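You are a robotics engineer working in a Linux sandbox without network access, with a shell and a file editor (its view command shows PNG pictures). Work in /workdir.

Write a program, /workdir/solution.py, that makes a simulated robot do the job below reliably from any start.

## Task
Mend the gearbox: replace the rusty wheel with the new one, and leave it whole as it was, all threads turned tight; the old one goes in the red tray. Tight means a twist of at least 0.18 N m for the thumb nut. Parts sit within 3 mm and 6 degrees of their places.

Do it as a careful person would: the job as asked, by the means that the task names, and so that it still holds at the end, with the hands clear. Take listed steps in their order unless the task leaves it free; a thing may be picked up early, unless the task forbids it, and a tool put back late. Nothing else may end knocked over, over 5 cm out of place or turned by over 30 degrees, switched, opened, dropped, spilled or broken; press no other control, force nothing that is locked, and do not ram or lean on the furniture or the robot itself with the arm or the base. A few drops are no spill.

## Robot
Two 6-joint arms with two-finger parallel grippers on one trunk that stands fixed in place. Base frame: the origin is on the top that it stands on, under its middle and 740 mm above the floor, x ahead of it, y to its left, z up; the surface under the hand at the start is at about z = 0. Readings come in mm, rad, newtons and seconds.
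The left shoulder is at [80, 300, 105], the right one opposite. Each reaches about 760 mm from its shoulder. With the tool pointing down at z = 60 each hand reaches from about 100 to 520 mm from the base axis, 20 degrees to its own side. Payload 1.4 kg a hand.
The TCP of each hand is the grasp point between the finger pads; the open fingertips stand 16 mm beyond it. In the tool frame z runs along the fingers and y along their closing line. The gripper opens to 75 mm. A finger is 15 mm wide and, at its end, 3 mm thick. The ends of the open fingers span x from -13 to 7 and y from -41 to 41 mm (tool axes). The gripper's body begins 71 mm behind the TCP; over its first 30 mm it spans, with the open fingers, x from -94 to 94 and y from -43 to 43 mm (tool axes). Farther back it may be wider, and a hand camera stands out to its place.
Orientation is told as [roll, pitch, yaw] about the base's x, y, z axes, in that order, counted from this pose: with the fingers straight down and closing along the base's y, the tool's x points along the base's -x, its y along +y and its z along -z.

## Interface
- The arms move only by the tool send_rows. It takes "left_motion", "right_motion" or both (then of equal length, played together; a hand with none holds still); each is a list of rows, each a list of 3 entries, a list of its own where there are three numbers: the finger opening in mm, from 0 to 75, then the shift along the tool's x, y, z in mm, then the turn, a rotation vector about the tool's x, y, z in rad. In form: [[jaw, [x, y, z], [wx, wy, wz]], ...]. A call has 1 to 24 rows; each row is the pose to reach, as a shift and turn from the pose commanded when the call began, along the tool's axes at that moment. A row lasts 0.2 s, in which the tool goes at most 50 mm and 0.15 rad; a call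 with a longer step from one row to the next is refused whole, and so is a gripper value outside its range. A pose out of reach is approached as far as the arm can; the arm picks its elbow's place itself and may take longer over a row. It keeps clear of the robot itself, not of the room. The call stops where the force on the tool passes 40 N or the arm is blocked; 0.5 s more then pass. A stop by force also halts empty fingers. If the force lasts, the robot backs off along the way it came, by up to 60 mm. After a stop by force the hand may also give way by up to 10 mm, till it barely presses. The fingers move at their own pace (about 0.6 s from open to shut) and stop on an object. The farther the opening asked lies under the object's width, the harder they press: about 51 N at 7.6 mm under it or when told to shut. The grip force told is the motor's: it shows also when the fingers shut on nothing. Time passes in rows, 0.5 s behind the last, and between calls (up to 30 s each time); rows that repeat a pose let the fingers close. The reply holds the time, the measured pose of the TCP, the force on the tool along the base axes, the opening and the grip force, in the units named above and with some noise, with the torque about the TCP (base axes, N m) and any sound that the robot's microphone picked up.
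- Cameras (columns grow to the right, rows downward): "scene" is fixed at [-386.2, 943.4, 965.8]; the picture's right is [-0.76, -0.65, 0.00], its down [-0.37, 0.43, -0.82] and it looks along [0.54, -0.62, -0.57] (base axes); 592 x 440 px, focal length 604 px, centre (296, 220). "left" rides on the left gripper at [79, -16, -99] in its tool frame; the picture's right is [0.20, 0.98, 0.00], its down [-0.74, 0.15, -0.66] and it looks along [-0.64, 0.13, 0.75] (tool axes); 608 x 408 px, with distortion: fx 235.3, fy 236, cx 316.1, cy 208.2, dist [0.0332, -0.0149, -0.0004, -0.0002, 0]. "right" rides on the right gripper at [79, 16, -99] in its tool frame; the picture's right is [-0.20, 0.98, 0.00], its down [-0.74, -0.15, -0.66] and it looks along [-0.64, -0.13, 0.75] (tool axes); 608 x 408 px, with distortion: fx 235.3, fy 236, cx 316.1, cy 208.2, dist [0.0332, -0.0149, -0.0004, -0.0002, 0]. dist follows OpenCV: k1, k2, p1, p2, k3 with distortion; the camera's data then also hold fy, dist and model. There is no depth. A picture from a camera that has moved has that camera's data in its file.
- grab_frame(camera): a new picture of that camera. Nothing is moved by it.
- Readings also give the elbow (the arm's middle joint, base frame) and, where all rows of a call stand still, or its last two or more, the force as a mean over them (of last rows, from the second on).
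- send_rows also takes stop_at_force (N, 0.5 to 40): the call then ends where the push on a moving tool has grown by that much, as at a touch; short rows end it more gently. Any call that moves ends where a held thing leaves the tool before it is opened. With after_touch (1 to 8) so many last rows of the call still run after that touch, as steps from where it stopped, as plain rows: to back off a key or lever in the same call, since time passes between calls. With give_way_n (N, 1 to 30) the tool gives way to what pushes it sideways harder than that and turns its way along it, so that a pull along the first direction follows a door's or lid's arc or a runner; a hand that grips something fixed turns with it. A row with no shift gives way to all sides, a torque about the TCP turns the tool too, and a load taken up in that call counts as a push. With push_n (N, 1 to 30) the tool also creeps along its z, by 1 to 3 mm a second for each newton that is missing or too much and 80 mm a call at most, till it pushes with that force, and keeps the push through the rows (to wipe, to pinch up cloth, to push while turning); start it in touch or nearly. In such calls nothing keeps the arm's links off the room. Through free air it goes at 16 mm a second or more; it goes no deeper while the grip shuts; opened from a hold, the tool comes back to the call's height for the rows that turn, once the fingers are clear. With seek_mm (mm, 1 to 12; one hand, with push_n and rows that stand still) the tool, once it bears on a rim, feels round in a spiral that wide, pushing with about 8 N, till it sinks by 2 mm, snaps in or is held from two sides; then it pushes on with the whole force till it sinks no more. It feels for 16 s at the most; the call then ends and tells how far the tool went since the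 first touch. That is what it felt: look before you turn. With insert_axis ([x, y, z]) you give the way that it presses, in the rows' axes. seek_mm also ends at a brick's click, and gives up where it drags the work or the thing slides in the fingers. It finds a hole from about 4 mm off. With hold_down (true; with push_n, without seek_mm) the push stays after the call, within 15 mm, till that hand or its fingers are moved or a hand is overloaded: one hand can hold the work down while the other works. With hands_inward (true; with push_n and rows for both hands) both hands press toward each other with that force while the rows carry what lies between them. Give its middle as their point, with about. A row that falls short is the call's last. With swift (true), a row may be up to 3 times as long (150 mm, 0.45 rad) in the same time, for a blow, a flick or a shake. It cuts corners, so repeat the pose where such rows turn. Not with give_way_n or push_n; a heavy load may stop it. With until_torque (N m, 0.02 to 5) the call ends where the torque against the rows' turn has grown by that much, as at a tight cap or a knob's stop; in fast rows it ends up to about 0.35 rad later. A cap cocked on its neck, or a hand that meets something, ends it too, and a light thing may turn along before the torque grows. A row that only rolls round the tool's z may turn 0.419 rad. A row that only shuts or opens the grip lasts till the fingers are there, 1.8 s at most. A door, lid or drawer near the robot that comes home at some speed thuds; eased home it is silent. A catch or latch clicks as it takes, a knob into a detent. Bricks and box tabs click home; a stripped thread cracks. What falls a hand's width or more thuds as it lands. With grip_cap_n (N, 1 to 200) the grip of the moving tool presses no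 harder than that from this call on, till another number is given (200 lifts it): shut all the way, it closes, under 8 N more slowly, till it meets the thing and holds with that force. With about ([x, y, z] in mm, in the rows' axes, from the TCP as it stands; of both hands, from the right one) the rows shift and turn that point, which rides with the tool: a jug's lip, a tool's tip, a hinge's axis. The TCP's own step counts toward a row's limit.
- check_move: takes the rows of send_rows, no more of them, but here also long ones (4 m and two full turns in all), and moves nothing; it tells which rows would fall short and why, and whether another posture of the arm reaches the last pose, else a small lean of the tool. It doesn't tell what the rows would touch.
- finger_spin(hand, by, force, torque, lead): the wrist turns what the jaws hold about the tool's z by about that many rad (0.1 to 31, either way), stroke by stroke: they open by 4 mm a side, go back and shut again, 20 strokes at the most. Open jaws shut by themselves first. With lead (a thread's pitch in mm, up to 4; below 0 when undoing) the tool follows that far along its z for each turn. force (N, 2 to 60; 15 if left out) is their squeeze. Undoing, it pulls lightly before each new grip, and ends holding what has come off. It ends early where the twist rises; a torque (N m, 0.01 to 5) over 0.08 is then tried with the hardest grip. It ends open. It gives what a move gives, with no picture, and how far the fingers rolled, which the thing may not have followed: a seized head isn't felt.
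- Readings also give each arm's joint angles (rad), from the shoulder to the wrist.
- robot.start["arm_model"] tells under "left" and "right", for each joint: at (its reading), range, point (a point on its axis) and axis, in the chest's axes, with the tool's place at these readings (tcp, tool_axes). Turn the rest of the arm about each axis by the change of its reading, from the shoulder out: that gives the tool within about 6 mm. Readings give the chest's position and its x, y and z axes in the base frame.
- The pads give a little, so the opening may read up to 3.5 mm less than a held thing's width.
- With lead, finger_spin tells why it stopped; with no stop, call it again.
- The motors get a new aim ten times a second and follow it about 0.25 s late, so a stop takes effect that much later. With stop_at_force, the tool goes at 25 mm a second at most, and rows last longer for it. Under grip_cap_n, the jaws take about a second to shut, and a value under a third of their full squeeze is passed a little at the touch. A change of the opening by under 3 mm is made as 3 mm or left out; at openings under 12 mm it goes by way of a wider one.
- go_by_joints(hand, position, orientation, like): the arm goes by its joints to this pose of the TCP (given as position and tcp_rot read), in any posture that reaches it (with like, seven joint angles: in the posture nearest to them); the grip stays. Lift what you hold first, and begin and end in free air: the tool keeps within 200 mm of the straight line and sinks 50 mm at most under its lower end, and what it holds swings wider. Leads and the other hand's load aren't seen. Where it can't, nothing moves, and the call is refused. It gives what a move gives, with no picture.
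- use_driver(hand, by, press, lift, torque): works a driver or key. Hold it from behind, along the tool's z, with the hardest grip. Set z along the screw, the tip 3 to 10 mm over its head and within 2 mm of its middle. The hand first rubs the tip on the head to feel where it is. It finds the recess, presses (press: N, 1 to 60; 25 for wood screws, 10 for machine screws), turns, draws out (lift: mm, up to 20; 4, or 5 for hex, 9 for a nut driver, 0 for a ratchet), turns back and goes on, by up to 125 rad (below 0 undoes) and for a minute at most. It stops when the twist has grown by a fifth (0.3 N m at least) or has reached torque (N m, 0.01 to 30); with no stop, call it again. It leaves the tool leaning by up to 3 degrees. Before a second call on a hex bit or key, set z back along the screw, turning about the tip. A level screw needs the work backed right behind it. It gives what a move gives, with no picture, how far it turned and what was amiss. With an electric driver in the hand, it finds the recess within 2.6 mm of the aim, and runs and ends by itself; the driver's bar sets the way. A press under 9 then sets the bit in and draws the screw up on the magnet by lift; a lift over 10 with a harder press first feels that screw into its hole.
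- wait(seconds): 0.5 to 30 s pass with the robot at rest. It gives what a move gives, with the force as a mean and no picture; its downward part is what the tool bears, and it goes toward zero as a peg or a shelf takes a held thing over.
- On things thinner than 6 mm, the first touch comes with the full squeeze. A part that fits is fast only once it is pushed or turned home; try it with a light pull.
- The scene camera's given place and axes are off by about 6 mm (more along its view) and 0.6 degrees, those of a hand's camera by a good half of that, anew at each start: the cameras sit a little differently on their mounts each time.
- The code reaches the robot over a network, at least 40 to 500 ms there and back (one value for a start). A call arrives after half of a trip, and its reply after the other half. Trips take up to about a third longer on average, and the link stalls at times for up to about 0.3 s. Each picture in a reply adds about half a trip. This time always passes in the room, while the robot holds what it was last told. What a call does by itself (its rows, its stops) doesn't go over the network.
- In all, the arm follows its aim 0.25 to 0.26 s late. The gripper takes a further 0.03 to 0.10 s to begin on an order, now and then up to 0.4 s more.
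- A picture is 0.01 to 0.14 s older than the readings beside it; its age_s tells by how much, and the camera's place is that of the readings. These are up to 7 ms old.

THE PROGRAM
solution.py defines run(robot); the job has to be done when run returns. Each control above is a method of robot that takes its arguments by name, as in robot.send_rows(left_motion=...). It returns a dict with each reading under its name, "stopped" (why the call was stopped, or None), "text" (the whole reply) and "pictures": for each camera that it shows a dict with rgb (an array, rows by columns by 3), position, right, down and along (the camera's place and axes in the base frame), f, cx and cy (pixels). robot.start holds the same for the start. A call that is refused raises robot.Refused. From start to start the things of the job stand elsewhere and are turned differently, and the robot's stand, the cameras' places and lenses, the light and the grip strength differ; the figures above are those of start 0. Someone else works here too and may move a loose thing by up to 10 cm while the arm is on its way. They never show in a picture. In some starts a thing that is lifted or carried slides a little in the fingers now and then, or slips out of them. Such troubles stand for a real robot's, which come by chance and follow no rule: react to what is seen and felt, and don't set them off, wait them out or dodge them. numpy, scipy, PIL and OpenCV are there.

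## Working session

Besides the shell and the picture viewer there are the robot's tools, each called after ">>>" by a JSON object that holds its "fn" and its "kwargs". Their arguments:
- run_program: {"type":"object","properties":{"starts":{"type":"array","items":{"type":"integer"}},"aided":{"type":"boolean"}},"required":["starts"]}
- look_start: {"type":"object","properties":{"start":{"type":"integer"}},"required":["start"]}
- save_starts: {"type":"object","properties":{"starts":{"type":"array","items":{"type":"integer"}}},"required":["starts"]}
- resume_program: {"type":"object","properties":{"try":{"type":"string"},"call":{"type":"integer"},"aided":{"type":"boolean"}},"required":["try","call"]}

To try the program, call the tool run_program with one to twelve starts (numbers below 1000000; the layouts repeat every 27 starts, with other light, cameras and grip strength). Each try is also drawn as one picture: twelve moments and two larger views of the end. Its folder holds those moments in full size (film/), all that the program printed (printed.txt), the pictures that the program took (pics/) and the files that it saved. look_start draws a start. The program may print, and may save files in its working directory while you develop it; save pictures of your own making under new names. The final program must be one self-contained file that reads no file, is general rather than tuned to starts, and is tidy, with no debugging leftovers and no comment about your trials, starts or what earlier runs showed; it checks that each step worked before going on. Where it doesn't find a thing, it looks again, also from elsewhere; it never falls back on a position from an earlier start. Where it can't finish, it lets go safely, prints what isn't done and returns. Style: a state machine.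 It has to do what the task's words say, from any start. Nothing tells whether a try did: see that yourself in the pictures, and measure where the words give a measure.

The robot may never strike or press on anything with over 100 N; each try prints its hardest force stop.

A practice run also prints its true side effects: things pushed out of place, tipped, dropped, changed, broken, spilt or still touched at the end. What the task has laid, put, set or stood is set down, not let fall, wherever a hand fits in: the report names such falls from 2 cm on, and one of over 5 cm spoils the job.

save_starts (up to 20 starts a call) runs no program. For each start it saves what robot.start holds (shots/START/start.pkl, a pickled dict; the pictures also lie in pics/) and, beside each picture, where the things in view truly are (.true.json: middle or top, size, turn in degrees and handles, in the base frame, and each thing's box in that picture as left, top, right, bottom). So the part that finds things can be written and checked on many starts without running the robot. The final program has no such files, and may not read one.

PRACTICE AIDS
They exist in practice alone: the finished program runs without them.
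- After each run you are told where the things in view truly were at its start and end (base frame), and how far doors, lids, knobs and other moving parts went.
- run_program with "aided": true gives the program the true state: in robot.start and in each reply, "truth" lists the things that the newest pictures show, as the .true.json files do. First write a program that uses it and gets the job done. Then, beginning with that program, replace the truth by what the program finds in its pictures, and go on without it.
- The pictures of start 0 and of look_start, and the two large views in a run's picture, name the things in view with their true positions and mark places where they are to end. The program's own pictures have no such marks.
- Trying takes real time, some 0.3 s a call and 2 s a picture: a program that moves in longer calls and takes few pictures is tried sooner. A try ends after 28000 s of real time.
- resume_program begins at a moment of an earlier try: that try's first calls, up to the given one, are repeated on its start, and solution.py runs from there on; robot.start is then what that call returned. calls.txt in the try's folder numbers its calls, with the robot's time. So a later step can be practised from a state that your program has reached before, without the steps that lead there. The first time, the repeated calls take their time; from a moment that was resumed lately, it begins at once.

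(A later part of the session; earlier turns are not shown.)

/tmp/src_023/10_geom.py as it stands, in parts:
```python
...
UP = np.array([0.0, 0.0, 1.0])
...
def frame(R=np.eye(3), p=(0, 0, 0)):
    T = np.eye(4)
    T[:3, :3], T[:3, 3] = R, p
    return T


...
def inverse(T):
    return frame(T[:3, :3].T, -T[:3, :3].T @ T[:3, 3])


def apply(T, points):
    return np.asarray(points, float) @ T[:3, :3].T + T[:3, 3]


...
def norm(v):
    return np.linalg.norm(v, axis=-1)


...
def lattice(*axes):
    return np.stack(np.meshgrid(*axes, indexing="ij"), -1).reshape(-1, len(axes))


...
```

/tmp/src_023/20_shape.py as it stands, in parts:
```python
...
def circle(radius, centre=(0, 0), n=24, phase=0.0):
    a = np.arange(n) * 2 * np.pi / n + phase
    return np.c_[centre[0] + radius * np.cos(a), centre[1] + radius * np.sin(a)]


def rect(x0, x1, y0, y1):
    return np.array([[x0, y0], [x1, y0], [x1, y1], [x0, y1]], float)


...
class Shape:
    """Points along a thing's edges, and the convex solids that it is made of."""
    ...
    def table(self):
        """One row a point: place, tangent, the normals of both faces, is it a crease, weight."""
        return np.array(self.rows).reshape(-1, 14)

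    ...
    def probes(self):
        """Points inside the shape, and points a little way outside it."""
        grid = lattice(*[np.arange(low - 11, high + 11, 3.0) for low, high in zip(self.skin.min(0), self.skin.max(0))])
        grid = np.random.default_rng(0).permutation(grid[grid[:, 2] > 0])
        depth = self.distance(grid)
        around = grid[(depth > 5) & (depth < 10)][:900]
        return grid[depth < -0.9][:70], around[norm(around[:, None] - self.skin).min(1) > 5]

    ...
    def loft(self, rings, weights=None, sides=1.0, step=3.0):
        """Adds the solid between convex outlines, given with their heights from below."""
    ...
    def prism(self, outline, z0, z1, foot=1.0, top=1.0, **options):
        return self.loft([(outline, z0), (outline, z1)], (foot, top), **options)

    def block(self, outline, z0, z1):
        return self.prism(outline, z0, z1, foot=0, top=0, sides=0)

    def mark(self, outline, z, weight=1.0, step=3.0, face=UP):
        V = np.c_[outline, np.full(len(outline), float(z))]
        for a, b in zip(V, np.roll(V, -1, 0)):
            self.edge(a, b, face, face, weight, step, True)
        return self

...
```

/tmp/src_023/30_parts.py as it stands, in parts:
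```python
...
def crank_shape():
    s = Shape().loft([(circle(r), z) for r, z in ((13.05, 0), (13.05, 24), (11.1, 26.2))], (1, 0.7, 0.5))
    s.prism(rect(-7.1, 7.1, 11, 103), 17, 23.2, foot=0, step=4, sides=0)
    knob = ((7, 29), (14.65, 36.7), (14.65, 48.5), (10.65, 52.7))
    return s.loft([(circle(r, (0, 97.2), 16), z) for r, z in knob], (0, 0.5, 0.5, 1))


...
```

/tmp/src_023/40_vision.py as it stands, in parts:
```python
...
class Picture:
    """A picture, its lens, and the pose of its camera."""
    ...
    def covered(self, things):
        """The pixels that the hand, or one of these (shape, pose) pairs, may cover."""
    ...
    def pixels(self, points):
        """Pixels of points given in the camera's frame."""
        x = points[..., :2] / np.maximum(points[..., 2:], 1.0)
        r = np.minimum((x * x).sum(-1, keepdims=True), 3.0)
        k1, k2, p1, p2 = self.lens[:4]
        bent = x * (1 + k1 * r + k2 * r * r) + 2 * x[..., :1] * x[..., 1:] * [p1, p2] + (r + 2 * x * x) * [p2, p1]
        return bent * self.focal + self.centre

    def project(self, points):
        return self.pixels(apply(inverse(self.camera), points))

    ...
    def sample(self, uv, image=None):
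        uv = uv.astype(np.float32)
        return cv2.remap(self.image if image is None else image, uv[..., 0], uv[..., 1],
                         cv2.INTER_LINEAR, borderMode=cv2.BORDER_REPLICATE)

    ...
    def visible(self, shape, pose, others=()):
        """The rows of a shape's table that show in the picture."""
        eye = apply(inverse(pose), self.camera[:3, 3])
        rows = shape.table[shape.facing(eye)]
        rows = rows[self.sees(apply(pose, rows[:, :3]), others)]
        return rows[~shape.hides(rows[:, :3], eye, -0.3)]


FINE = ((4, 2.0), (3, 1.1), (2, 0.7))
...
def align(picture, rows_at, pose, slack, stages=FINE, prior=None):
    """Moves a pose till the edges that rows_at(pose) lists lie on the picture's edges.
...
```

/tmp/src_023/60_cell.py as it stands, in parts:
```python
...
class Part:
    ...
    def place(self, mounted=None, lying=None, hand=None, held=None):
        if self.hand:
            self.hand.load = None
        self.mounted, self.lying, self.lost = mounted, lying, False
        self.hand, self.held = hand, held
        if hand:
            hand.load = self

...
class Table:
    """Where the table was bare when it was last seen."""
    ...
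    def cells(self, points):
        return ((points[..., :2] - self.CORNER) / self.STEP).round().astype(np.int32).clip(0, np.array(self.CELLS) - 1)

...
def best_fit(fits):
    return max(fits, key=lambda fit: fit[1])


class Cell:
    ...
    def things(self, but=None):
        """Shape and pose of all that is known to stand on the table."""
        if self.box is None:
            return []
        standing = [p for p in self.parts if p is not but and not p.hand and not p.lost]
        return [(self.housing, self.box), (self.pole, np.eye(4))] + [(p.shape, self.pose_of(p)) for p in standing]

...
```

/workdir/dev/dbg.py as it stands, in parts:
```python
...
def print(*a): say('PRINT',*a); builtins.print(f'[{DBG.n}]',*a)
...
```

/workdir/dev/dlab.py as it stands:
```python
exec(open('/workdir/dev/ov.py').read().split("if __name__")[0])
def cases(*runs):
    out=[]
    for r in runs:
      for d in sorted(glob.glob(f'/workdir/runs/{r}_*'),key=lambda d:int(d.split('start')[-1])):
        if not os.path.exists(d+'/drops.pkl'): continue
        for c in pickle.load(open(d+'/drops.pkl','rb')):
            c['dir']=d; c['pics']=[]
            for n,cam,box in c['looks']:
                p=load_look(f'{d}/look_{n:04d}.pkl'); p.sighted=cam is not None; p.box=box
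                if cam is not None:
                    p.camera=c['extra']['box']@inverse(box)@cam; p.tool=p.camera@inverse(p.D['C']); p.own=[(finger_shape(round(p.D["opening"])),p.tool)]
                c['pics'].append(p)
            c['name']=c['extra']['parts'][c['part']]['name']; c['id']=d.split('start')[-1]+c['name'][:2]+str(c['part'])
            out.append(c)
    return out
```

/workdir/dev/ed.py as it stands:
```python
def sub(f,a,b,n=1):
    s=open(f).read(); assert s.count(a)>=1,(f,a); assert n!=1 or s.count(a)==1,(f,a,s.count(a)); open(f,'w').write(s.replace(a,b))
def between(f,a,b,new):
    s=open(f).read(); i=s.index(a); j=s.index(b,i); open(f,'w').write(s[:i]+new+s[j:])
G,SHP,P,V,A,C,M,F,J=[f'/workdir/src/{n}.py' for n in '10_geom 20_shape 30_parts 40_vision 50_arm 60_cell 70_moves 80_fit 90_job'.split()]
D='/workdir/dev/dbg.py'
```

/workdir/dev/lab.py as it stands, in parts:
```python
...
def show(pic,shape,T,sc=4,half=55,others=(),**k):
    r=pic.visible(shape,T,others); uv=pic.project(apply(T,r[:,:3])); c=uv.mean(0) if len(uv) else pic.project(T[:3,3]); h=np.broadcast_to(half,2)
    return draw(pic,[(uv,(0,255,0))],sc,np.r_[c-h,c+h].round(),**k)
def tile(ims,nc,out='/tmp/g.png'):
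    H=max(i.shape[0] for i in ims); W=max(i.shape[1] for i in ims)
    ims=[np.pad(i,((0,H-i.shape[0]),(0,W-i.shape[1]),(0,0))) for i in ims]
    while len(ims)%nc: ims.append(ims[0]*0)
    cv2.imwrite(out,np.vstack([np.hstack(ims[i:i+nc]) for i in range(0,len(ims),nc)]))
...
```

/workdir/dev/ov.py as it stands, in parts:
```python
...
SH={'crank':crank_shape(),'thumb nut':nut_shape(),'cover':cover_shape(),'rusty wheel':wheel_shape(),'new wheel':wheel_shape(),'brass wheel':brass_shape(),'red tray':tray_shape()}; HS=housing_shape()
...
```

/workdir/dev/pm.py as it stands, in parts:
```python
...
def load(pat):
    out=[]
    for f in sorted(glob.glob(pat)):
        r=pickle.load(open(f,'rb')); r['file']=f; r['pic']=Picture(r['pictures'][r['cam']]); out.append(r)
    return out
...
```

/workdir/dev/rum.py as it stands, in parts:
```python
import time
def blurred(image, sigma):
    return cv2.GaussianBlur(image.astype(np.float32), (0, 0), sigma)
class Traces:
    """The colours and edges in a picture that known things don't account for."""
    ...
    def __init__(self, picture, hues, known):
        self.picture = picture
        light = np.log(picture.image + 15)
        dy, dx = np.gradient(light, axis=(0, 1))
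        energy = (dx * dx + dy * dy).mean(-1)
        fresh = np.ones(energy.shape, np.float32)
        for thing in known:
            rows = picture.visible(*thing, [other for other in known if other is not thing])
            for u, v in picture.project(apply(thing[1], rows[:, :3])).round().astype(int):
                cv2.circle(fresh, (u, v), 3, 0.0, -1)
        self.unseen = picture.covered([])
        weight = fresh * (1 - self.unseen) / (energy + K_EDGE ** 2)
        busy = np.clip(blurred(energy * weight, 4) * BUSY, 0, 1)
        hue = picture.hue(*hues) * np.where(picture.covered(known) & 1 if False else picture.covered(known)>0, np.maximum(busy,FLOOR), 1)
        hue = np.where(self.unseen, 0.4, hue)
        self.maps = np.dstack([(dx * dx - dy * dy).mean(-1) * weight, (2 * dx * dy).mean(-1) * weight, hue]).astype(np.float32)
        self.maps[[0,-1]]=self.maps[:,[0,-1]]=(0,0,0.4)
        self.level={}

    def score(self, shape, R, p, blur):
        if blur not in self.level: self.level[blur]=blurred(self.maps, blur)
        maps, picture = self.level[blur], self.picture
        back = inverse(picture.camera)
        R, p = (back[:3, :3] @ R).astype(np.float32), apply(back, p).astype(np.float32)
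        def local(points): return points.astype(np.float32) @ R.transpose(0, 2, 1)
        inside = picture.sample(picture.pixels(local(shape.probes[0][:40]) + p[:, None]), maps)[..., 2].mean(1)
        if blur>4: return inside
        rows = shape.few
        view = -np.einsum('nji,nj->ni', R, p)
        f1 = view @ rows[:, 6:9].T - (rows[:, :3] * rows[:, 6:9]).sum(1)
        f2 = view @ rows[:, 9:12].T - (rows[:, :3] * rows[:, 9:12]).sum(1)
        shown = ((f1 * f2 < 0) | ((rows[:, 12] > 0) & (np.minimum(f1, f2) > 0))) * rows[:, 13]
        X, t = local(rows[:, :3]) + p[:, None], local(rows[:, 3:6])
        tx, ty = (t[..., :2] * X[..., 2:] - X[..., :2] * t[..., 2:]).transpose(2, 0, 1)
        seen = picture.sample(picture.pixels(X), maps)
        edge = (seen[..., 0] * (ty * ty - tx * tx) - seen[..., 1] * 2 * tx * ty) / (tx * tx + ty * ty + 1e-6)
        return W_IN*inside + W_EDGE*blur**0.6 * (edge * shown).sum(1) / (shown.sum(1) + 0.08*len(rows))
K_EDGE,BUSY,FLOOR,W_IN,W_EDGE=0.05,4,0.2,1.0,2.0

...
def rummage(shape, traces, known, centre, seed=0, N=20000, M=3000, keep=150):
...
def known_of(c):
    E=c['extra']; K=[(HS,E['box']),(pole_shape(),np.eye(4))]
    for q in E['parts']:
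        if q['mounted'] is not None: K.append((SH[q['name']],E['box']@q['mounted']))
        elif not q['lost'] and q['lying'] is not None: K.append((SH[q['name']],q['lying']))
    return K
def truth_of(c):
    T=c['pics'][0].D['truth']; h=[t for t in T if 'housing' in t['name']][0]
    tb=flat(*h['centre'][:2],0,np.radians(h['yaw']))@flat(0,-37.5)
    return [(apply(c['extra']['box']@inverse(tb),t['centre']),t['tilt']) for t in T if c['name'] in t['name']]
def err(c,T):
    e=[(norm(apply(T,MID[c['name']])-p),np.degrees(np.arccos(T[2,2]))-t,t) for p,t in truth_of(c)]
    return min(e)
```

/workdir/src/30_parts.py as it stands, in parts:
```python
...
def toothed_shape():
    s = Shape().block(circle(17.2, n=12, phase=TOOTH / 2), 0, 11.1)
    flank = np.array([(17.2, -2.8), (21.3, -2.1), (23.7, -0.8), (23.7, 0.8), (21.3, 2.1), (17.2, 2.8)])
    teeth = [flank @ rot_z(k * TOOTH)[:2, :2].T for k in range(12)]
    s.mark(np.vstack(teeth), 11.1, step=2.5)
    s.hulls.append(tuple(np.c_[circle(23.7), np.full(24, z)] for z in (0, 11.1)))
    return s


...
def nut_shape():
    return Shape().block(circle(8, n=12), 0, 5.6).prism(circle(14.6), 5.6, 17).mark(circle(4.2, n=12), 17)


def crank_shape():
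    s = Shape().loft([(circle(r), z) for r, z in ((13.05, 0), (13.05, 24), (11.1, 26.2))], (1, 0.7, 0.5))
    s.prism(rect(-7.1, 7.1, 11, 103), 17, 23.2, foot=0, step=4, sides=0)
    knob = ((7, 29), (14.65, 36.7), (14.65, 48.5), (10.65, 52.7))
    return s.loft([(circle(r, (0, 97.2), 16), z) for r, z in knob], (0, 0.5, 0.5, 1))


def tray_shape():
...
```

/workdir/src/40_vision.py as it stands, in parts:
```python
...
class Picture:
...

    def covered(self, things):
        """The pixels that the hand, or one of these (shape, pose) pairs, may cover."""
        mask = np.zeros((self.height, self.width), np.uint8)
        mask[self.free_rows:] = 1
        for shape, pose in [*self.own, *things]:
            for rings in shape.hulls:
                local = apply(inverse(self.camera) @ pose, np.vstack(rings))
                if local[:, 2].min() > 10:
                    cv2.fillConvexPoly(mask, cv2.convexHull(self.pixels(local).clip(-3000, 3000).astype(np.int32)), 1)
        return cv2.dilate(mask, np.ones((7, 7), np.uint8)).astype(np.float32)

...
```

View /tmp/g.png

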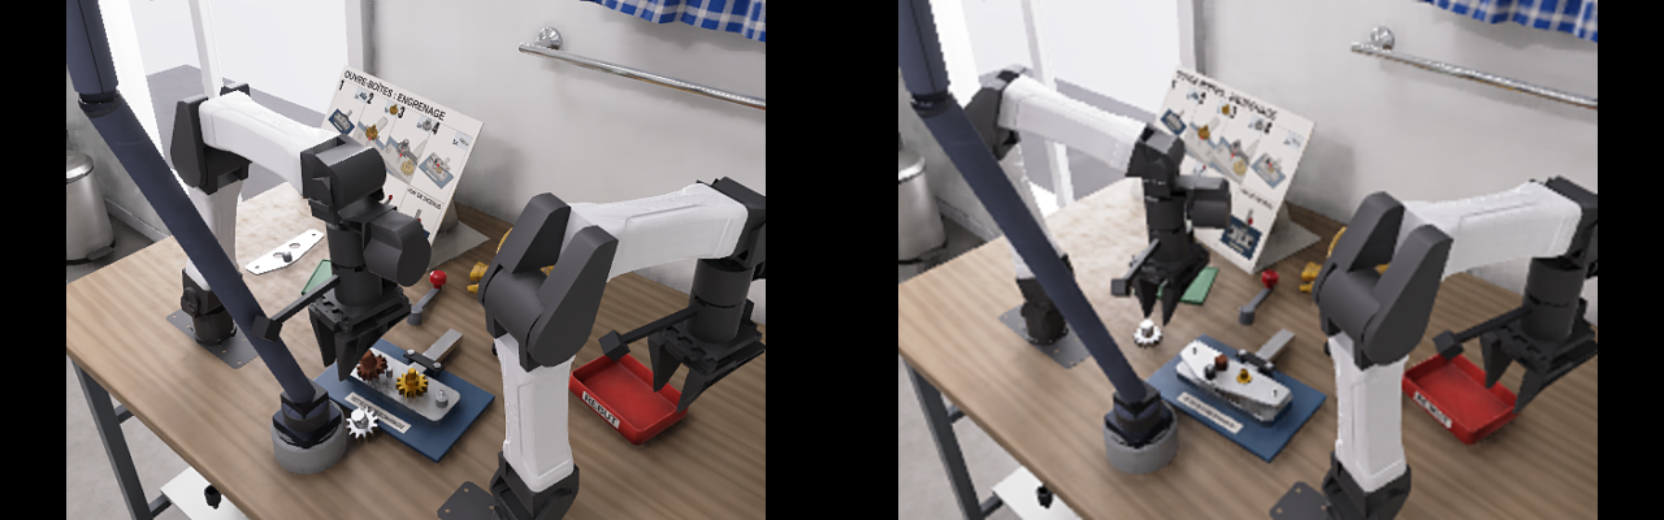

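```bash
cd /workdir && python3 - <<'E'
exec(open('dev/ed.py').read())
R='/workdir/dev/rum.py'
between(R,"        hue = picture.hue(*hues) *","        self.level={}","""        doubt = np.where(picture.covered(known) > 0, np.maximum(busy, FLOOR), 1)
        hues = [np.where(self.unseen, 0.4, picture.hue(name) * (doubt if name=='grey' else 1)) for name in (hues[0], hues[-1])]
        self.maps = np.dstack([(dx * dx - dy * dy).mean(-1) * weight, (2 * dx * dy).mean(-1) * weight, *hues]).astype(np.float32)
        self.maps[[0,-1]]=self.maps[:,[0,-1]]=(0,0,0.4,0.4)
""")
between(R,"        inside = picture.sample(","K_EDGE,BUSY","""        probes = shape.probes[0][:40]
        hue = picture.sample(picture.pixels(local(probes) + p[:, None]), maps)
        inside = np.where(probes[:, 1] > 80, hue[..., 3], hue[..., 2]).mean(1)
        if blur>4: return inside
        rows = shape.few
        eye = -np.einsum('nji,nj->ni', R, p)
        f1, f2 = [(eye @ n.T - (rows[:, :3] * n).sum(1)) / norm(p)[:, None] for n in (rows[:, 6:9], rows[:, 9:12])]
        rim = f1 * f2 < 0
        shown = np.where(rim, 1, rows[:, 12] * np.clip(np.minimum(f1, f2) * GRAZE, 0, 1)) * rows[:, 13]
        X, t = local(rows[:, :3]) + p[:, None], local(rows[:, 3:6])
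        tx, ty = (t[..., :2] - X[..., :2] * t[..., 2:] / X[..., 2:]).transpose(2, 0, 1)
        length = np.hypot(tx, ty) + 1e-3
        seen = picture.sample(picture.pixels(X), maps)
        edge = (seen[..., 0] * (ty * ty - tx * tx) - seen[..., 1] * 2 * tx * ty) / length
        around = shape.probes[1][:60]
        Y = local(around) + p[:, None]
        uv, own = picture.pixels(Y), picture.pixels(local(probes) + p[:, None])
        out = picture.sample(uv, maps)[..., 2]
        out = np.sort(out,1)[:,:int(len(around)*OUTQ)].mean(1)
        return W_IN*inside - W_OUT*out + W_EDGE*blur**0.6 * (edge * shown).sum(1) / ((shown * length).sum(1) + 0.08*len(rows))
GRAZE,W_OUT,OUTQ=3,1.0,0.5
""")
sub(R,"        uv, own = picture.pixels(Y), picture.pixels(local(probes) + p[:, None])","        uv = picture.pixels(Y)")
sub(R,"HU={","""def crank_shape():
    s = Shape().loft([(circle(r), z) for r, z in ((13.05, 0), (13.05, 24), (11.1, 26.2))], (1, 0.7, 0.5))
    s.prism(rect(-7.1, 7.1, 11, 103), 17, 23.2, foot=1, step=4, sides=0)
    knob = ((7, 29), (14.65, 36.7), (14.65, 48.5), (10.65, 52.7))
    return s.loft([(circle(r, (0, 97.2), 16), z) for r, z in knob], (0, 0.5, 0.5, 1))
SH['crank']=crank_shape()
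HU={""")
E
cat > dev/rum1.py <<'E'
exec(open('/workdir/dev/dlab.py').read()); exec(open('/workdir/dev/rum.py').read())
from multiprocessing import Pool
cv2.setNumThreads(1)
C=[c for c in cases('024') if len(c['pics'])>1]
def merit(S,T,P,K):
    return np.mean([align(p,lambda T:p.visible(S,T,K),T,[1.5,1.5,1.5,.03,.03,.03])[1] for p in P])
def one(i):
    c=C[i]; t0=time.time(); K=known_of(c); S=SH[c['name']]; P=c['pics'][:3]
    tr=[Traces(p,HU.get(c['name'],('grey',)),K) for p in P]
    res=rummage(S,tr,K,c['near'][:3,3],seed=SEED)
    E=[err(c,T) for T,s in res]; ok=[i for i,e in enumerate(E) if e[0]<7 and abs(e[1])<20]
    return res,f"{c['id']} {time.time()-t0:.0f}s best {res[0][1]:.2f} share {merit(S,res[0][0],P,K):.2f} err {np.round(E[0])} "+('OK' if ok[:1]==[0] else f'---- {ok[:1]} {[round(float(res[i][1]),2) for i in ok[:1]]}')
SEED=0
exec(' '.join(sys.argv[1:]))
with Pool(2) as pool: out=pool.map(one,range(len(C)),1)
for c,(res,txt) in zip(C,out): c['res']=res; print(txt)
bad=[c for c,(r,t) in zip(C,out) if '----' in t]
if bad: tile([show(p,SH[c['name']],c['res'][0][0],2 if c['name'] not in('cover','crank') else 1,55 if c['name'] not in('cover','crank') else 110,label=c['id'],rad=10) for c in bad for p in c['pics'][:3]],6)
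E
OMP_NUM_THREADS=1 python3 dev/rum1.py
```

```text
0ne5 5s best 1.41 share 0.65 err [ 1. -2. 25.] OK
0th1 5s best 1.42 share 0.73 err [1. 1. 0.] OK
0th2 5s best 1.45 share 0.38 err [ 1. -5. 90.] OK
0cr0 5s best 1.01 share 0.27 err [ 6. 89. 55.] ---- [] []
0co3 5s best 1.39 share 0.78 err [1. 1. 0.] OK
1ru4 5s best 1.42 share 0.56 err [  1.  -0. 122.] OK
1ne5 4s best 1.22 share 0.32 err [113. -23. 123.] ---- [] []
1th1 4s best 1.44 share 0.58 err [ 1.  2. 90.] OK
1th2 4s best 1.75 share 0.50 err [  2.  -5. 180.] OK
1cr0 4s best 1.02 share 0.49 err [  2. -11. 133.] OK
3ru4 4s best 1.31 share 0.52 err [ 1.  2. 29.] OK
3ne5 4s best 1.35 share 0.72 err [ 2. -1. 15.] OK
3th1 4s best 0.95 share 0.38 err [433.  70.   0.] ---- [] []
3cr0 4s best 1.09 share 0.55 err [  6.  -8. 180.] OK
3co3 5s best 1.16 share 0.64 err [  3. -22.  23.] ---- [8] [1.09]
13ru4 5s best 1.35 share 0.62 err [ 1. -1.  7.] OK
13ne5 5s best 0.92 share 0.36 err [ 20. 118.   9.] ---- [] []
13th1 4s best 1.29 share 0.53 err [ 1.  7. 39.] OK
13th2 5s best 1.32 share 0.58 err [ 1.  1. 39.] OK
13cr0 5s best 1.28 share 0.47 err [ 1. -1. 26.] OK
13co3 5s best 1.74 share 0.80 err [ 1. -0. 14.] OK
19ru4 4s best 1.48 share 0.50 err [  2.   0. 123.] OK
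19ne5 4s best 1.08 share 0.62 err [ 1.  0. 22.] OK
19th1 5s best 1.03 share 0.27 err [176. 137.   0.] ---- [] []
19cr0 4s best 1.06 share 0.32 err [12.  5. 60.] ---- [11] [1.02]
19co3 4s best 1.68 share 0.75 err [ 2. -1. 19.] OK
```

View /tmp/g.png

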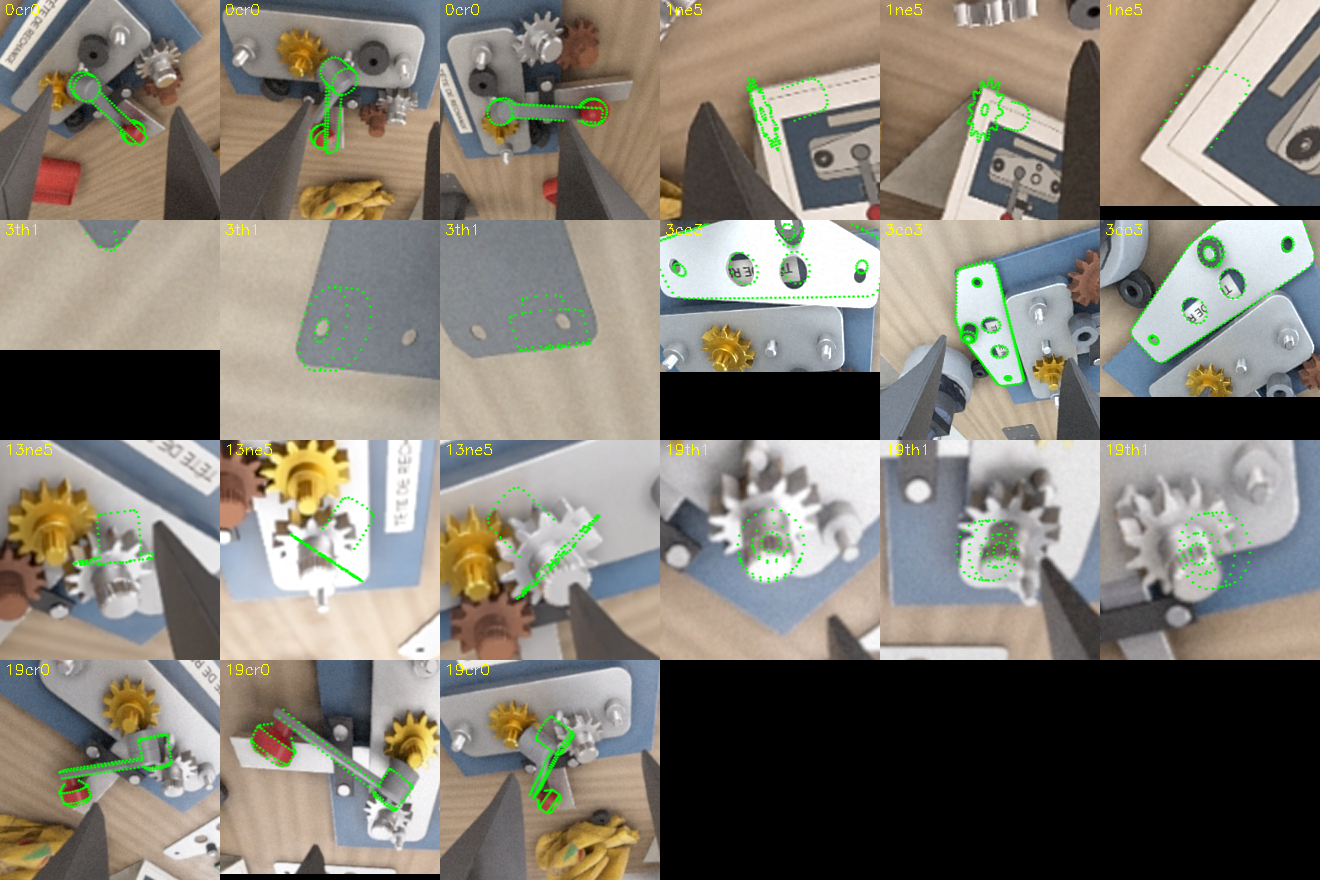

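```bash
cd /workdir && cat > src/45_rummage.py <<'E'
# ---------------------------------------------------------------- parts that have fallen

def blurred(image, sigma):
    return cv2.GaussianBlur(image.astype(np.float32), (0, 0), sigma)


class Traces:
    """The edges and colours in a picture that the known things don't account for."""

    def __init__(self, picture, hues, known):
        dy, dx = np.gradient(np.log(picture.image + 15), axis=(0, 1))
        unseen, energy = picture.covered([]), (dx * dx + dy * dy).mean(-1)
        weight = (1 - unseen) / (energy + 0.05 ** 2)
        for shape, pose in known:
            rows = picture.visible(shape, pose, [other for other in known if other[1] is not pose])
            for u, v in picture.project(apply(pose, rows[:, :3])).round().astype(int):
                cv2.circle(weight, (u, v), 3, 0.0, -1)
        novel = np.where(picture.covered(known), np.clip(4 * blurred(energy * weight, 4), 0.2, 1), 1)
        colours = [np.where(unseen, 0.4, picture.hue(name) * (novel if name == "grey" else 1)) for name in (hues[0], hues[-1])]
        maps = np.dstack([(dx * dx - dy * dy).mean(-1) * weight, (2 * dx * dy).mean(-1) * weight, *colours])
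        self.picture, self.maps = picture, {}
        for blur in Rummage.BLURS:
            self.maps[blur] = blurred(maps, blur)
            self.maps[blur][[0, -1]] = self.maps[blur][:, [0, -1]] = 0, 0, 0.4, 0.4

    def at(self, points, blur):
        """Direction of the edges (cosine and sine of twice their angle), first and last colour, at points of the camera's frame."""
        return self.picture.sample(self.picture.pixels(points), self.maps[blur])

    def score(self, shape, rows, R, p, blur):
        """How well each of many poses fits. A part with two colours has the second at the far end of its y."""
        back = inverse(self.picture.camera)
        axes, p = (back[:3, :3] @ R).transpose(0, 2, 1).astype(np.float32), apply(back, p)[:, None].astype(np.float32)
        inside, around = (probes[:50].astype(np.float32) for probes in shape.probes)
        colours = self.at(inside @ axes + p, blur)
        fill = np.where(inside[:, 1] > 80, colours[..., 3], colours[..., 2]).mean(1)
        spill = np.sort(self.at(around @ axes + p, blur)[..., 2])[:, :25].mean(1)
        eye = -p @ axes.transpose(0, 2, 1)
        f1, f2 = (((eye @ n.T)[:, 0] - (rows[:, :3] * n).sum(1)) / norm(p) for n in (rows[:, 6:9], rows[:, 9:12]))
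        shown = np.where(f1 * f2 < 0, 1, rows[:, 12] * np.clip(3 * np.minimum(f1, f2), 0, 1)) * rows[:, 13]
        X, t = rows[:, :3] @ axes + p, rows[:, 3:6] @ axes
        tx, ty = (t[..., :2] - X[..., :2] * t[..., 2:] / X[..., 2:]).transpose(2, 0, 1)
        seen, length = self.at(X, blur), np.hypot(tx, ty) + 1e-3
        along = (seen[..., 0] * (ty * ty - tx * tx) - seen[..., 1] * 2 * tx * ty) / length
        return fill - spill + 2 * blur ** 0.6 * (along * shown).sum(1) / ((shown * length).sum(1) + REG * len(rows))
REG=0.15

class Rummage:
    """Looks near a place, in several pictures at once, for a shape that may lie any way up and on other things."""
    BLURS, HALF = (3.0, 1.8, 1.0), 200.0
    ROUNDS = ((0, 6, 400), (0, 5, 250), (0, 4, 150), (1, 3, 100), (1, 2.5, 60), (1, 2, 40), (2, 1.5, 30), (2, 1, 20), (2, 1, 8))

    def __init__(self, pictures, shape, hues, known, place):
        self.shape, self.known, self.corner = shape, known, place[:2] - self.HALF
        self.random = np.random.default_rng(SEED)
        self.traces = [Traces(picture, hues, known) for picture in pictures]
        self.middle = shape.probes[0].mean(0)
        self.skin = (self.random.permutation(shape.skin)[:120] - self.middle).astype(np.float32)
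        self.relief = np.zeros((2 * int(self.HALF),) * 2, np.float32)
        hulls = [apply(pose, np.vstack(rings)) for thing, pose in known for rings in thing.hulls]
        for V in sorted(hulls, key=lambda V: V[:, 2].max()):
            cv2.fillConvexPoly(self.relief, cv2.convexHull((V[:, :2] - self.corner).astype(np.int32)), V[:, 2].max())
        self.relief = cv2.erode(self.relief, np.ones((5, 5)))
        self.spots = place * [1, 1, 0] + lattice(*[np.arange(-140, 141, 5.0)] * 2, np.arange(6, 70, 7.0))
        colours = [t.at(apply(inverse(t.picture.camera), self.spots)[None], 3.0)[0, :, 2] for t in self.traces]
        self.odds = np.prod(colours, 0) ** (6 / len(pictures)) * (self.sunk(self.spots[:, None]) < 0) + 1e-9

    def sunk(self, points):
        """How deep each set of points is in what lies under it."""
        uv = (points[..., :2] - self.corner).astype(np.float32)
        return (cv2.remap(self.relief, uv[..., 0], uv[..., 1], cv2.INTER_NEAREST) - points[..., 2]).max(1)

    def candidates(self, count=12000, brood=3000):
        """Throws the shape on the likely spots, and breeds the throws that fit best."""
        random, skin = self.random, self.skin
        rows = random.permutation(self.shape.table)[:220].astype(np.float32)
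        tilts = random.normal(0, 1, (count, 3)) * random.choice([0.25, 1.6], (count, 1)) * [1, 1, 0]
        R = (Rotation.from_rotvec(tilts) * Rotation.from_rotvec(random.uniform(-np.pi, np.pi, (count, 1)) * UP)).as_matrix()
        c = random.choice(self.spots, count, p=self.odds / self.odds.sum())
        c -= 0.7 * np.einsum("nij,nj->ni", R, random.choice(self.shape.probes[0], count) - self.middle)
        c[:, 2] += self.sunk(skin @ R.transpose(0, 2, 1) + c[:, None])
        spin = 1.6 / np.sqrt(((skin ** 2).sum(1, keepdims=True) - skin ** 2).max(0))
        for level, step, keep in self.ROUNDS:
            sunk = self.sunk(skin @ R.transpose(0, 2, 1) + c[:, None])
            score = np.mean([t.score(self.shape, rows, R, c - R @ self.middle, self.BLURS[level]) for t in self.traces], 0)
            order = np.argsort(0.02 * np.maximum(sunk - 2, 0) + 0.006 * np.maximum(-sunk - 2, 0) - score)
            niches = np.c_[c / (2.5 * step + 3), 2 * R[:, :, 2], R[:, :, 1] * (norm(skin).max() // 30)].round()
            best = order[np.sort(np.unique(niches[order], axis=0, return_index=True)[1])[:keep]]
            parents, steps = best[np.arange(brood) % len(best)], random.uniform(0.2, 1.2, (brood, 1)) * step
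            R = np.vstack([R[best], R[parents] @ Rotation.from_rotvec(random.normal(0, steps * spin)).as_matrix()])
            c = np.vstack([c[best], c[parents] + random.normal(0, 0.7 * steps * np.ones(3))])
        return [frame(r, x - r @ self.middle) for r, x in zip(R[:len(best)], c)]

    def polish(self, pose):
        """The pose fitted to the edges of one picture after the other, and the share of edges found."""
        shares = []
        for picture in [t.picture for t in self.traces] * 2:
            pose, share = align(picture, lambda T: picture.visible(self.shape, T, self.known), pose, [0.5] * 3 + [0.02] * 3, FINE[1:])
            shares.append(share)
        return pose, np.mean(shares[len(self.traces):])

    def best(self):
        found = (None, 0.0)
        for _ in range(4):
            fits = [self.polish(pose) for pose in self.candidates()]
            found = best_fit([found, *fits])
            if found[1] > 0.55:
                break
            self.odds[norm(self.spots - apply(fits[0][0], self.middle)) < 30] *= 0.1
        return found


SEED=0
E
python3 - <<'E'
exec(open('/workdir/dev/ed.py').read())
sub(P,'''    s.mark(np.vstack(teeth), 11.1, step=2.5)
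''','''    s.mark(np.vstack(teeth), 11.1, step=2.5).mark(np.vstack(teeth), 0, step=2.5, face=-UP)
    s.mark(circle(4.2, n=12), 0, face=-UP)
''')
sub(P,'''    return Shape().block(circle(8, n=12), 0, 5.6).prism(circle(14.6), 5.6, 17).mark(circle(4.2, n=12), 17)''',
'''    s = Shape().prism(circle(8, n=12), 0, 5.6, top=0.5, sides=0.5).prism(circle(14.6), 5.6, 17)
    return s.mark(circle(4.2, n=12), 17).mark(circle(4.2, n=12), 0, face=-UP)''')
sub(P,"17, 23.2, foot=0, step=4, sides=0)","17, 23.2, step=4, sides=0)")
s=open('/workdir/dev/rum.py').read()
open('/workdir/dev/rum.py','w').write('import time\n'+s[s.index('HU={'):])
E
cat > dev/rum1.py <<'E'
exec(open('/workdir/dev/dlab.py').read()); exec(open('/workdir/dev/rum.py').read())
from multiprocessing import Pool
cv2.setNumThreads(1)
RUNS=['024']
exec(' '.join(sys.argv[1:]))
C=[c for c in cases(*RUNS) if len(c['pics'])>1]
def one(i):
    c=C[i]; t0=time.time(); K=known_of(c); S=SH[c['name']]; P=c['pics'][:3]
    T,sh=Rummage(P,S,HU.get(c['name'],('grey',)),K,c['near'][:3,3]).best(); e=err(c,T)
    return T,f"{c['id']} {time.time()-t0:.0f}s {sh:.2f} {np.round(e).astype(int).tolist()} "+('ok' if e[0]<7 and abs(e[1])<15 else '----')
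with Pool(2) as pool: out=pool.map(one,range(len(C)),1)
for c,(res,txt) in zip(C,out): c['res']=res
print(' | '.join(t for _,t in out))
bad=[c for c,(r,t) in zip(C,out) if '----' in t]
if bad: tile([show(p,SH[c['name']],c['res'],2 if c['name'] not in('cover','crank') else 1,55 if c['name'] not in('cover','crank') else 110,label=c['id'],rad=10) for c in bad for p in c['pics'][:3]],6)
E
OMP_NUM_THREADS=1 python3 dev/rum1.py
```

```text
0ne5 6s 0.67 [1, 0, 25] ok | 0th1 5s 0.73 [1, 1, 0] ok | 0th2 23s 0.39 [1, -1, 90] ok | 0cr0 23s 0.26 [40, 71, 55] ---- | 0co3 7s 0.78 [0, 1, 0] ok | 1ru4 23s 0.48 [2, -1, 122] ok | 1ne5 23s 0.33 [113, -24, 123] ---- | 1th1 5s 0.56 [1, 0, 90] ok | 1th2 23s 0.50 [1, -2, 180] ok | 1cr0 6s 0.55 [2, -1, 133] ok | 3ru4 23s 0.52 [1, 0, 29] ok | 3ne5 6s 0.72 [2, 0, 15] ok | 3th1 23s 0.52 [247, 103, 0] ---- | 3cr0 6s 0.55 [3, -3, 180] ok | 3co3 6s 0.61 [4, -23, 23] ---- | 13ru4 6s 0.62 [0, 0, 7] ok | 13ne5 21s 0.34 [21, 122, 9] ---- | 13th1 20s 0.55 [1, 4, 39] ok | 13th2 6s 0.58 [1, 0, 39] ok | 13cr0 23s 0.48 [2, -1, 26] ok | 13co3 6s 0.79 [2, 1, 14] ok | 19ru4 21s 0.50 [2, 1, 123] ok | 19ne5 6s 0.62 [1, 0, 22] ok | 19th1 21s 0.52 [2, 1, 0] ok | 19cr0 22s 0.48 [3, -1, 60] ok | 19co3 6s 0.75 [1, 0, 19] ok
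```

```bash
cd /workdir && cat > /tmp/t.py <<'E'
exec(open('/workdir/dev/dlab.py').read()); exec(open('/workdir/dev/rum.py').read())
C={c['id']:c for c in cases('024')}
ims=[]
for id in ('1ne5','0cr0','13ne5','3co3'):
    c=C[id]; K=known_of(c); S=SH[c['name']]; P=c['pics'][:3]
    r=Rummage(P,S,HU.get(c['name'],('grey',)),K,c['near'][:3,3]); p0,tilt=truth_of(c)[0]
    print(id,'odds near truth',r.odds[norm(r.spots-p0)<20].sum()/r.odds.sum())
    r.odds*=norm(r.spots-p0)<(25 if 'ne' in id else 60)
    cand=r.candidates(); rows=r.random.permutation(S.table)[:220].astype(np.float32)
    for T in cand[:5]:
        T2,sh=r.polish(T)
        print(np.round(err(c,T2)),round(sh,2),[np.mean([t.score(S,rows,T[None,:3,:3],T[None,:3,3],b) for t in r.traces]).round(2) for b in r.BLURS], r.sunk(apply(T,S.skin)[None]).round(1))
    T=best_fit(r.polish(T) for T in cand)[0]
    for p,t in zip(P,r.traces):
        ims.append(show(p,S,T,2 if 'ne' in id else 1.3,55 if 'ne' in id else 85,rad=10,label=id))
    for p,t in zip(P,r.traces):
        q=Picture(p.D['data']); q.camera=p.camera; q.free_rows=p.free_rows; m=t.maps[1.0]; q.rgb=(np.dstack([np.hypot(m[...,0],m[...,1]),m[...,2]*.6,m[...,2]*.6]).clip(0,1)*255).astype(np.uint8)
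        ims.append(show(q,S,T,2 if 'ne' in id else 1.3,55 if 'ne' in id else 85,rad=0))
tile(ims,6)
E
python3 /tmp/t.py
```

```text
1ne5 odds near truth 0.056562982
[  2.   2. 123.] 0.52 [np.float32(0.98), np.float32(1.08), np.float32(1.12)] [-0.9]
[  2.   2. 123.] 0.52 [np.float32(0.98), np.float32(1.08), np.float32(1.11)] [-0.8]
[  1.   1. 123.] 0.51 [np.float32(0.96), np.float32(1.05), np.float32(1.08)] [1.5]
[  1.   0. 123.] 0.49 [np.float32(0.95), np.float32(1.05), np.float32(1.08)] [0.9]
[  1.   1. 123.] 0.5 [np.float32(0.95), np.float32(1.04), np.float32(1.06)] [1.]
0cr0 odds near truth 0.01191594
[  7. 101.  55.] 0.18 [np.float32(0.95), np.float32(0.99), np.float32(0.98)] [2.]
[  8. 104.  55.] 0.18 [np.float32(0.95), np.float32(0.99), np.float32(0.98)] [3.]
[  6. 100.  55.] 0.2 [np.float32(0.96), np.float32(0.99), np.float32(0.99)] [2.8]
[ 3. 92. 55.] 0.24 [np.float32(0.97), np.float32(1.01), np.float32(0.99)] [4.]
[ 7. 97. 55.] 0.19 [np.float32(0.95), np.float32(1.0), np.float32(1.0)] [3.8]
13ne5 odds near truth 0.24609113
[ 20. 128.   9.] 0.28 [np.float32(0.73), np.float32(0.8), np.float32(0.84)] [3.5]
[ 22. 128.   9.] 0.26 [np.float32(0.74), np.float32(0.8), np.float32(0.84)] [3.4]
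[ 19. 119.   9.] 0.35 [np.float32(0.75), np.float32(0.82), np.float32(0.86)] [0.2]
[ 19. 120.   9.] 0.35 [np.float32(0.75), np.float32(0.82), np.float32(0.85)] [-0.9]
[ 20. 129.   9.] 0.29 [np.float32(0.72), np.float32(0.79), np.float32(0.84)] [3.7]
3co3 odds near truth 0.03911746
[  4. -23.  23.] 0.61 [np.float32(0.96), np.float32(1.06), np.float32(1.07)] [-1.6]
[  4. -23.  23.] 0.61 [np.float32(0.95), np.float32(1.06), np.float32(1.07)] [-0.6]
[  4. -23.  23.] 0.61 [np.float32(0.96), np.float32(1.06), np.float32(1.06)] [-1.3]
[  4. -23.  23.] 0.61 [np.float32(0.96), np.float32(1.06), np.float32(1.07)] [-1.6]
[  4. -23.  23.] 0.61 [np.float32(0.96), np.float32(1.05), np.float32(1.06)] [-2.]
```

View /tmp/g.png

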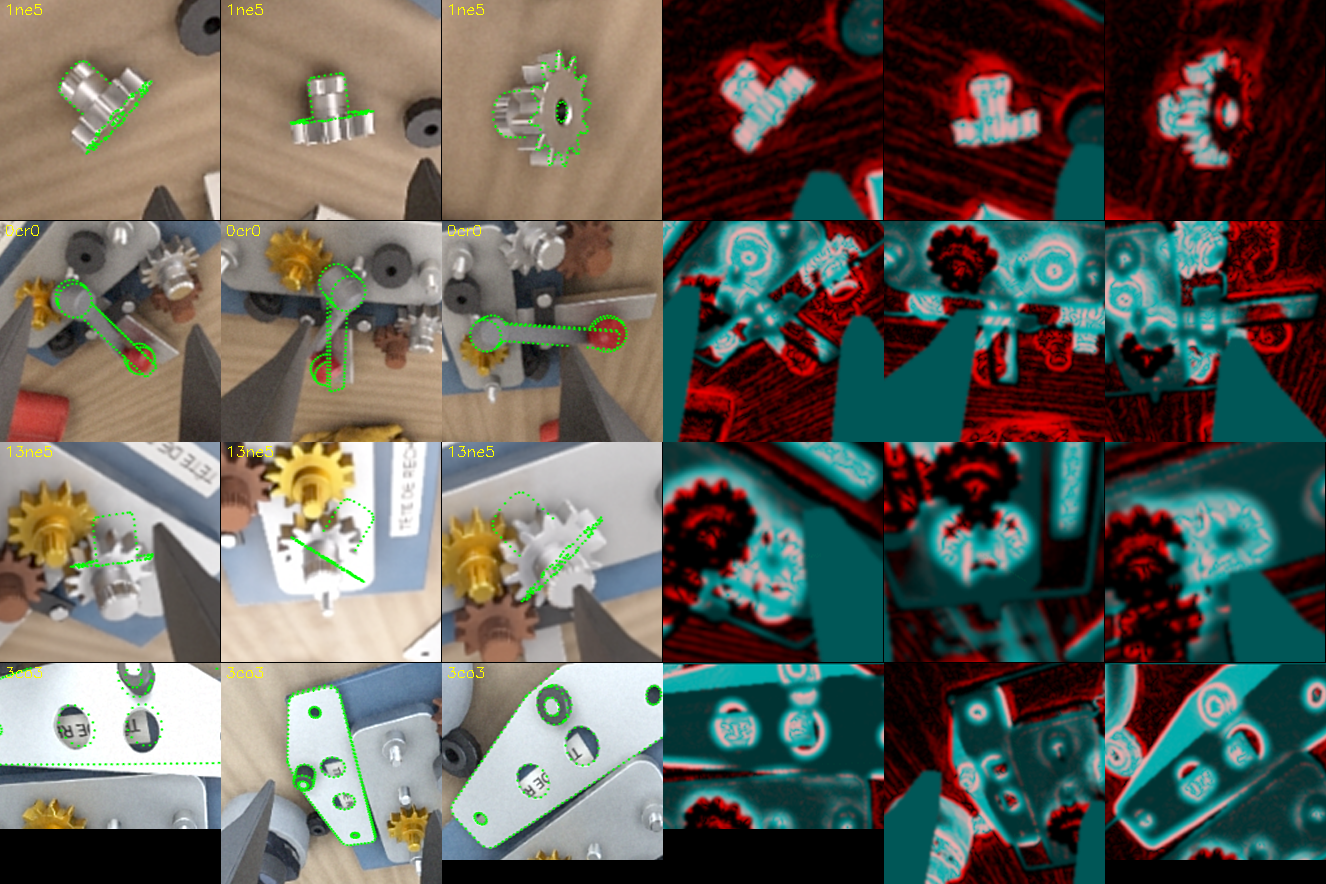

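```bash
cd /workdir && python3 - <<'E'
exec(open('/workdir/dev/ed.py').read())
R='/workdir/src/45_rummage.py'
sub(R,"np.where(picture.covered(known), np.clip","np.where(picture.covered(known, above=12), np.clip")
sub(V,'''    def covered(self, things):
        """The pixels that the hand, or one of these (shape, pose) pairs, may cover."""''','''    def covered(self, things, above=0):
        """The pixels that the hand, or one of these (shape, pose) pairs, may cover; pieces under a height don't count."""''')
sub(V,"if local[:, 2].min() > 10:","if local[:, 2].min() > 10 and apply(pose, rings[1])[:, 2].max() > above:")
between(R,"    def __init__(self, pictures, shape","    def candidates",'''    def __init__(self, pictures, shape, hues, known, place, table):
        self.shape, self.known, self.corner = shape, known, place[:2] - self.HALF
        self.random = np.random.default_rng(SEED)
        self.traces = [Traces(picture, hues, known) for picture in pictures]
        self.middle = shape.probes[0].mean(0)
        self.skin = (self.random.permutation(shape.skin)[:120] - self.middle).astype(np.float32)
        relief = np.zeros((2 * int(self.HALF),) * 2, np.float32)
        hulls = [apply(pose, np.vstack(rings)) for thing, pose in known for rings in thing.hulls]
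        for V in sorted(hulls, key=lambda V: V[:, 2].max()):
            cv2.fillConvexPoly(relief, cv2.convexHull((V[:, :2] - self.corner).astype(np.int32)), V[:, 2].max())
        self.relief = np.dstack([cv2.erode(relief, np.ones((5, 5))), cv2.dilate(relief, np.ones((15, 15)))])
        self.spots = place * [1, 1, 0] + lattice(*[np.arange(-140, 141, 5.0)] * 2, np.arange(6, 70, 7.0))
        colours = [t.at(apply(inverse(t.picture.camera), self.spots)[None], 3.0)[0, :, 2] for t in self.traces]
        least, most = self.sunk(self.spots[:, None])
        self.odds = np.prod(colours, 0) ** (6 / len(pictures)) * (least < 0) * (most > -45)
        self.odds *= np.exp(-(norm((self.spots - place)[:, :2]) / 110) ** 2) * (table(self.spots) | (most > -self.spots[:, 2]))
        self.odds += 1e-9

    def sunk(self, points):
        """How deep each set of points is in what lies under it, at least and at most."""
        uv = (points[..., :2] - self.corner).astype(np.float32)
        return (cv2.remap(self.relief, uv[..., 0], uv[..., 1], cv2.INTER_NEAREST) - points[..., 2:]).max(1).T

''')
sub(R,"        c[:, 2] += self.sunk(skin @ R.transpose(0, 2, 1) + c[:, None])","        c[:, 2] = np.clip(c[:, 2], *c[:, 2] + self.sunk(skin @ R.transpose(0, 2, 1) + c[:, None]))")
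sub(R,"            sunk = self.sunk(","            least, most = self.sunk(")
sub(R,"0.02 * np.maximum(sunk - 2, 0) + 0.006 * np.maximum(-sunk - 2, 0)","0.02 * np.maximum(least - 2, 0) + 0.01 * np.maximum(-most - 2, 0)")
sub(R,"< 30] *= 0.1","< 40] *= 0.05")
sub(R,"> 0.55:","> 0.47:")
sub('/workdir/dev/rum1.py',"c['near'][:3,3])","c['near'][:3,3],once(c))")
open('/workdir/dev/rum.py','a').write('''
def once(c):
    t=Table(); b=0
    for f in sorted(glob.glob(c['dir']+'/look_*.pkl'))[:3]: b=b|np.unpackbits(pickle.load(open(f,'rb'))['extra']['bare'])[:101*241].reshape(101,241)
    b=cv2.dilate(b,np.ones((3,3)))
    return lambda p: b[tuple(t.cells(p).T)]>0
''')
E
OMP_NUM_THREADS=1 python3 dev/rum1.py; OMP_NUM_THREADS=1 python3 dev/rum1.py SEED=1
```

```text
0ne5 6s 0.67 [1, 1, 25] ok | 0th1 6s 0.72 [1, 0, 0] ok | 0th2 21s 0.41 [74, 111, 0] ---- | 0cr0 22s 0.28 [37, 91, 55] ---- | 0co3 6s 0.78 [0, 1, 0] ok | 1ru4 12s 0.47 [1, 1, 122] ok | 1ne5 6s 0.52 [1, 2, 123] ok | 1th1 6s 0.57 [1, 1, 90] ok | 1th2 6s 0.50 [2, -4, 180] ok | 1cr0 7s 0.55 [2, -1, 133] ok | 3ru4 6s 0.52 [1, 0, 29] ok | 3ne5 5s 0.72 [2, 0, 15] ok | 3th1 16s 0.50 [282, 102, 0] ---- | 3cr0 6s 0.51 [3, -5, 180] ok | 3co3 6s 0.61 [4, -23, 23] ---- | 13ru4 6s 0.62 [0, 0, 7] ok | 13ne5 23s 0.37 [19, 120, 9] ---- | 13th1 6s 0.55 [1, 3, 39] ok | 13th2 6s 0.54 [1, -1, 39] ok | 13cr0 6s 0.48 [2, -1, 26] ok | 13co3 6s 0.79 [2, 1, 14] ok | 19ru4 6s 0.50 [2, 1, 123] ok | 19ne5 6s 0.62 [1, 0, 22] ok | 19th1 6s 0.53 [2, 1, 0] ok | 19cr0 23s 0.44 [5, -4, 60] ok | 19co3 6s 0.75 [1, 0, 19] ok
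0ne5 6s 0.66 [1, 0, 25] ok | 0th1 6s 0.73 [1, 1, 0] ok | 0th2 23s 0.39 [1, 0, 90] ok | 0cr0 23s 0.27 [40, 90, 55] ---- | 0co3 6s 0.78 [0, 1, 0] ok | 1ru4 6s 0.48 [2, -1, 122] ok | 1ne5 23s 0.52 [2, 2, 123] ok | 1th1 6s 0.57 [1, 1, 90] ok | 1th2 6s 0.50 [2, -4, 180] ok | 1cr0 6s 0.55 [2, -1, 133] ok | 3ru4 6s 0.52 [1, 0, 29] ok | 3ne5 6s 0.72 [2, 0, 15] ok | 3th1 22s 0.46 [286, 101, 0] ---- | 3cr0 6s 0.62 [2, -1, 180] ok | 3co3 6s 0.62 [4, -23, 23] ---- | 13ru4 6s 0.62 [0, 0, 7] ok | 13ne5 23s 0.36 [20, 116, 9] ---- | 13th1 5s 0.54 [0, 4, 39] ok | 13th2 5s 0.57 [1, 0, 39] ok | 13cr0 12s 0.48 [2, -1, 26] ok | 13co3 7s 0.79 [2, 1, 14] ok | 19ru4 6s 0.50 [2, 1, 123] ok | 19ne5 6s 0.62 [2, 0, 22] ok | 19th1 6s 0.53 [2, 2, 0] ok | 19cr0 18s 0.48 [2, -1, 60] ok | 19co3 6s 0.75 [1, 0, 19] ok
```

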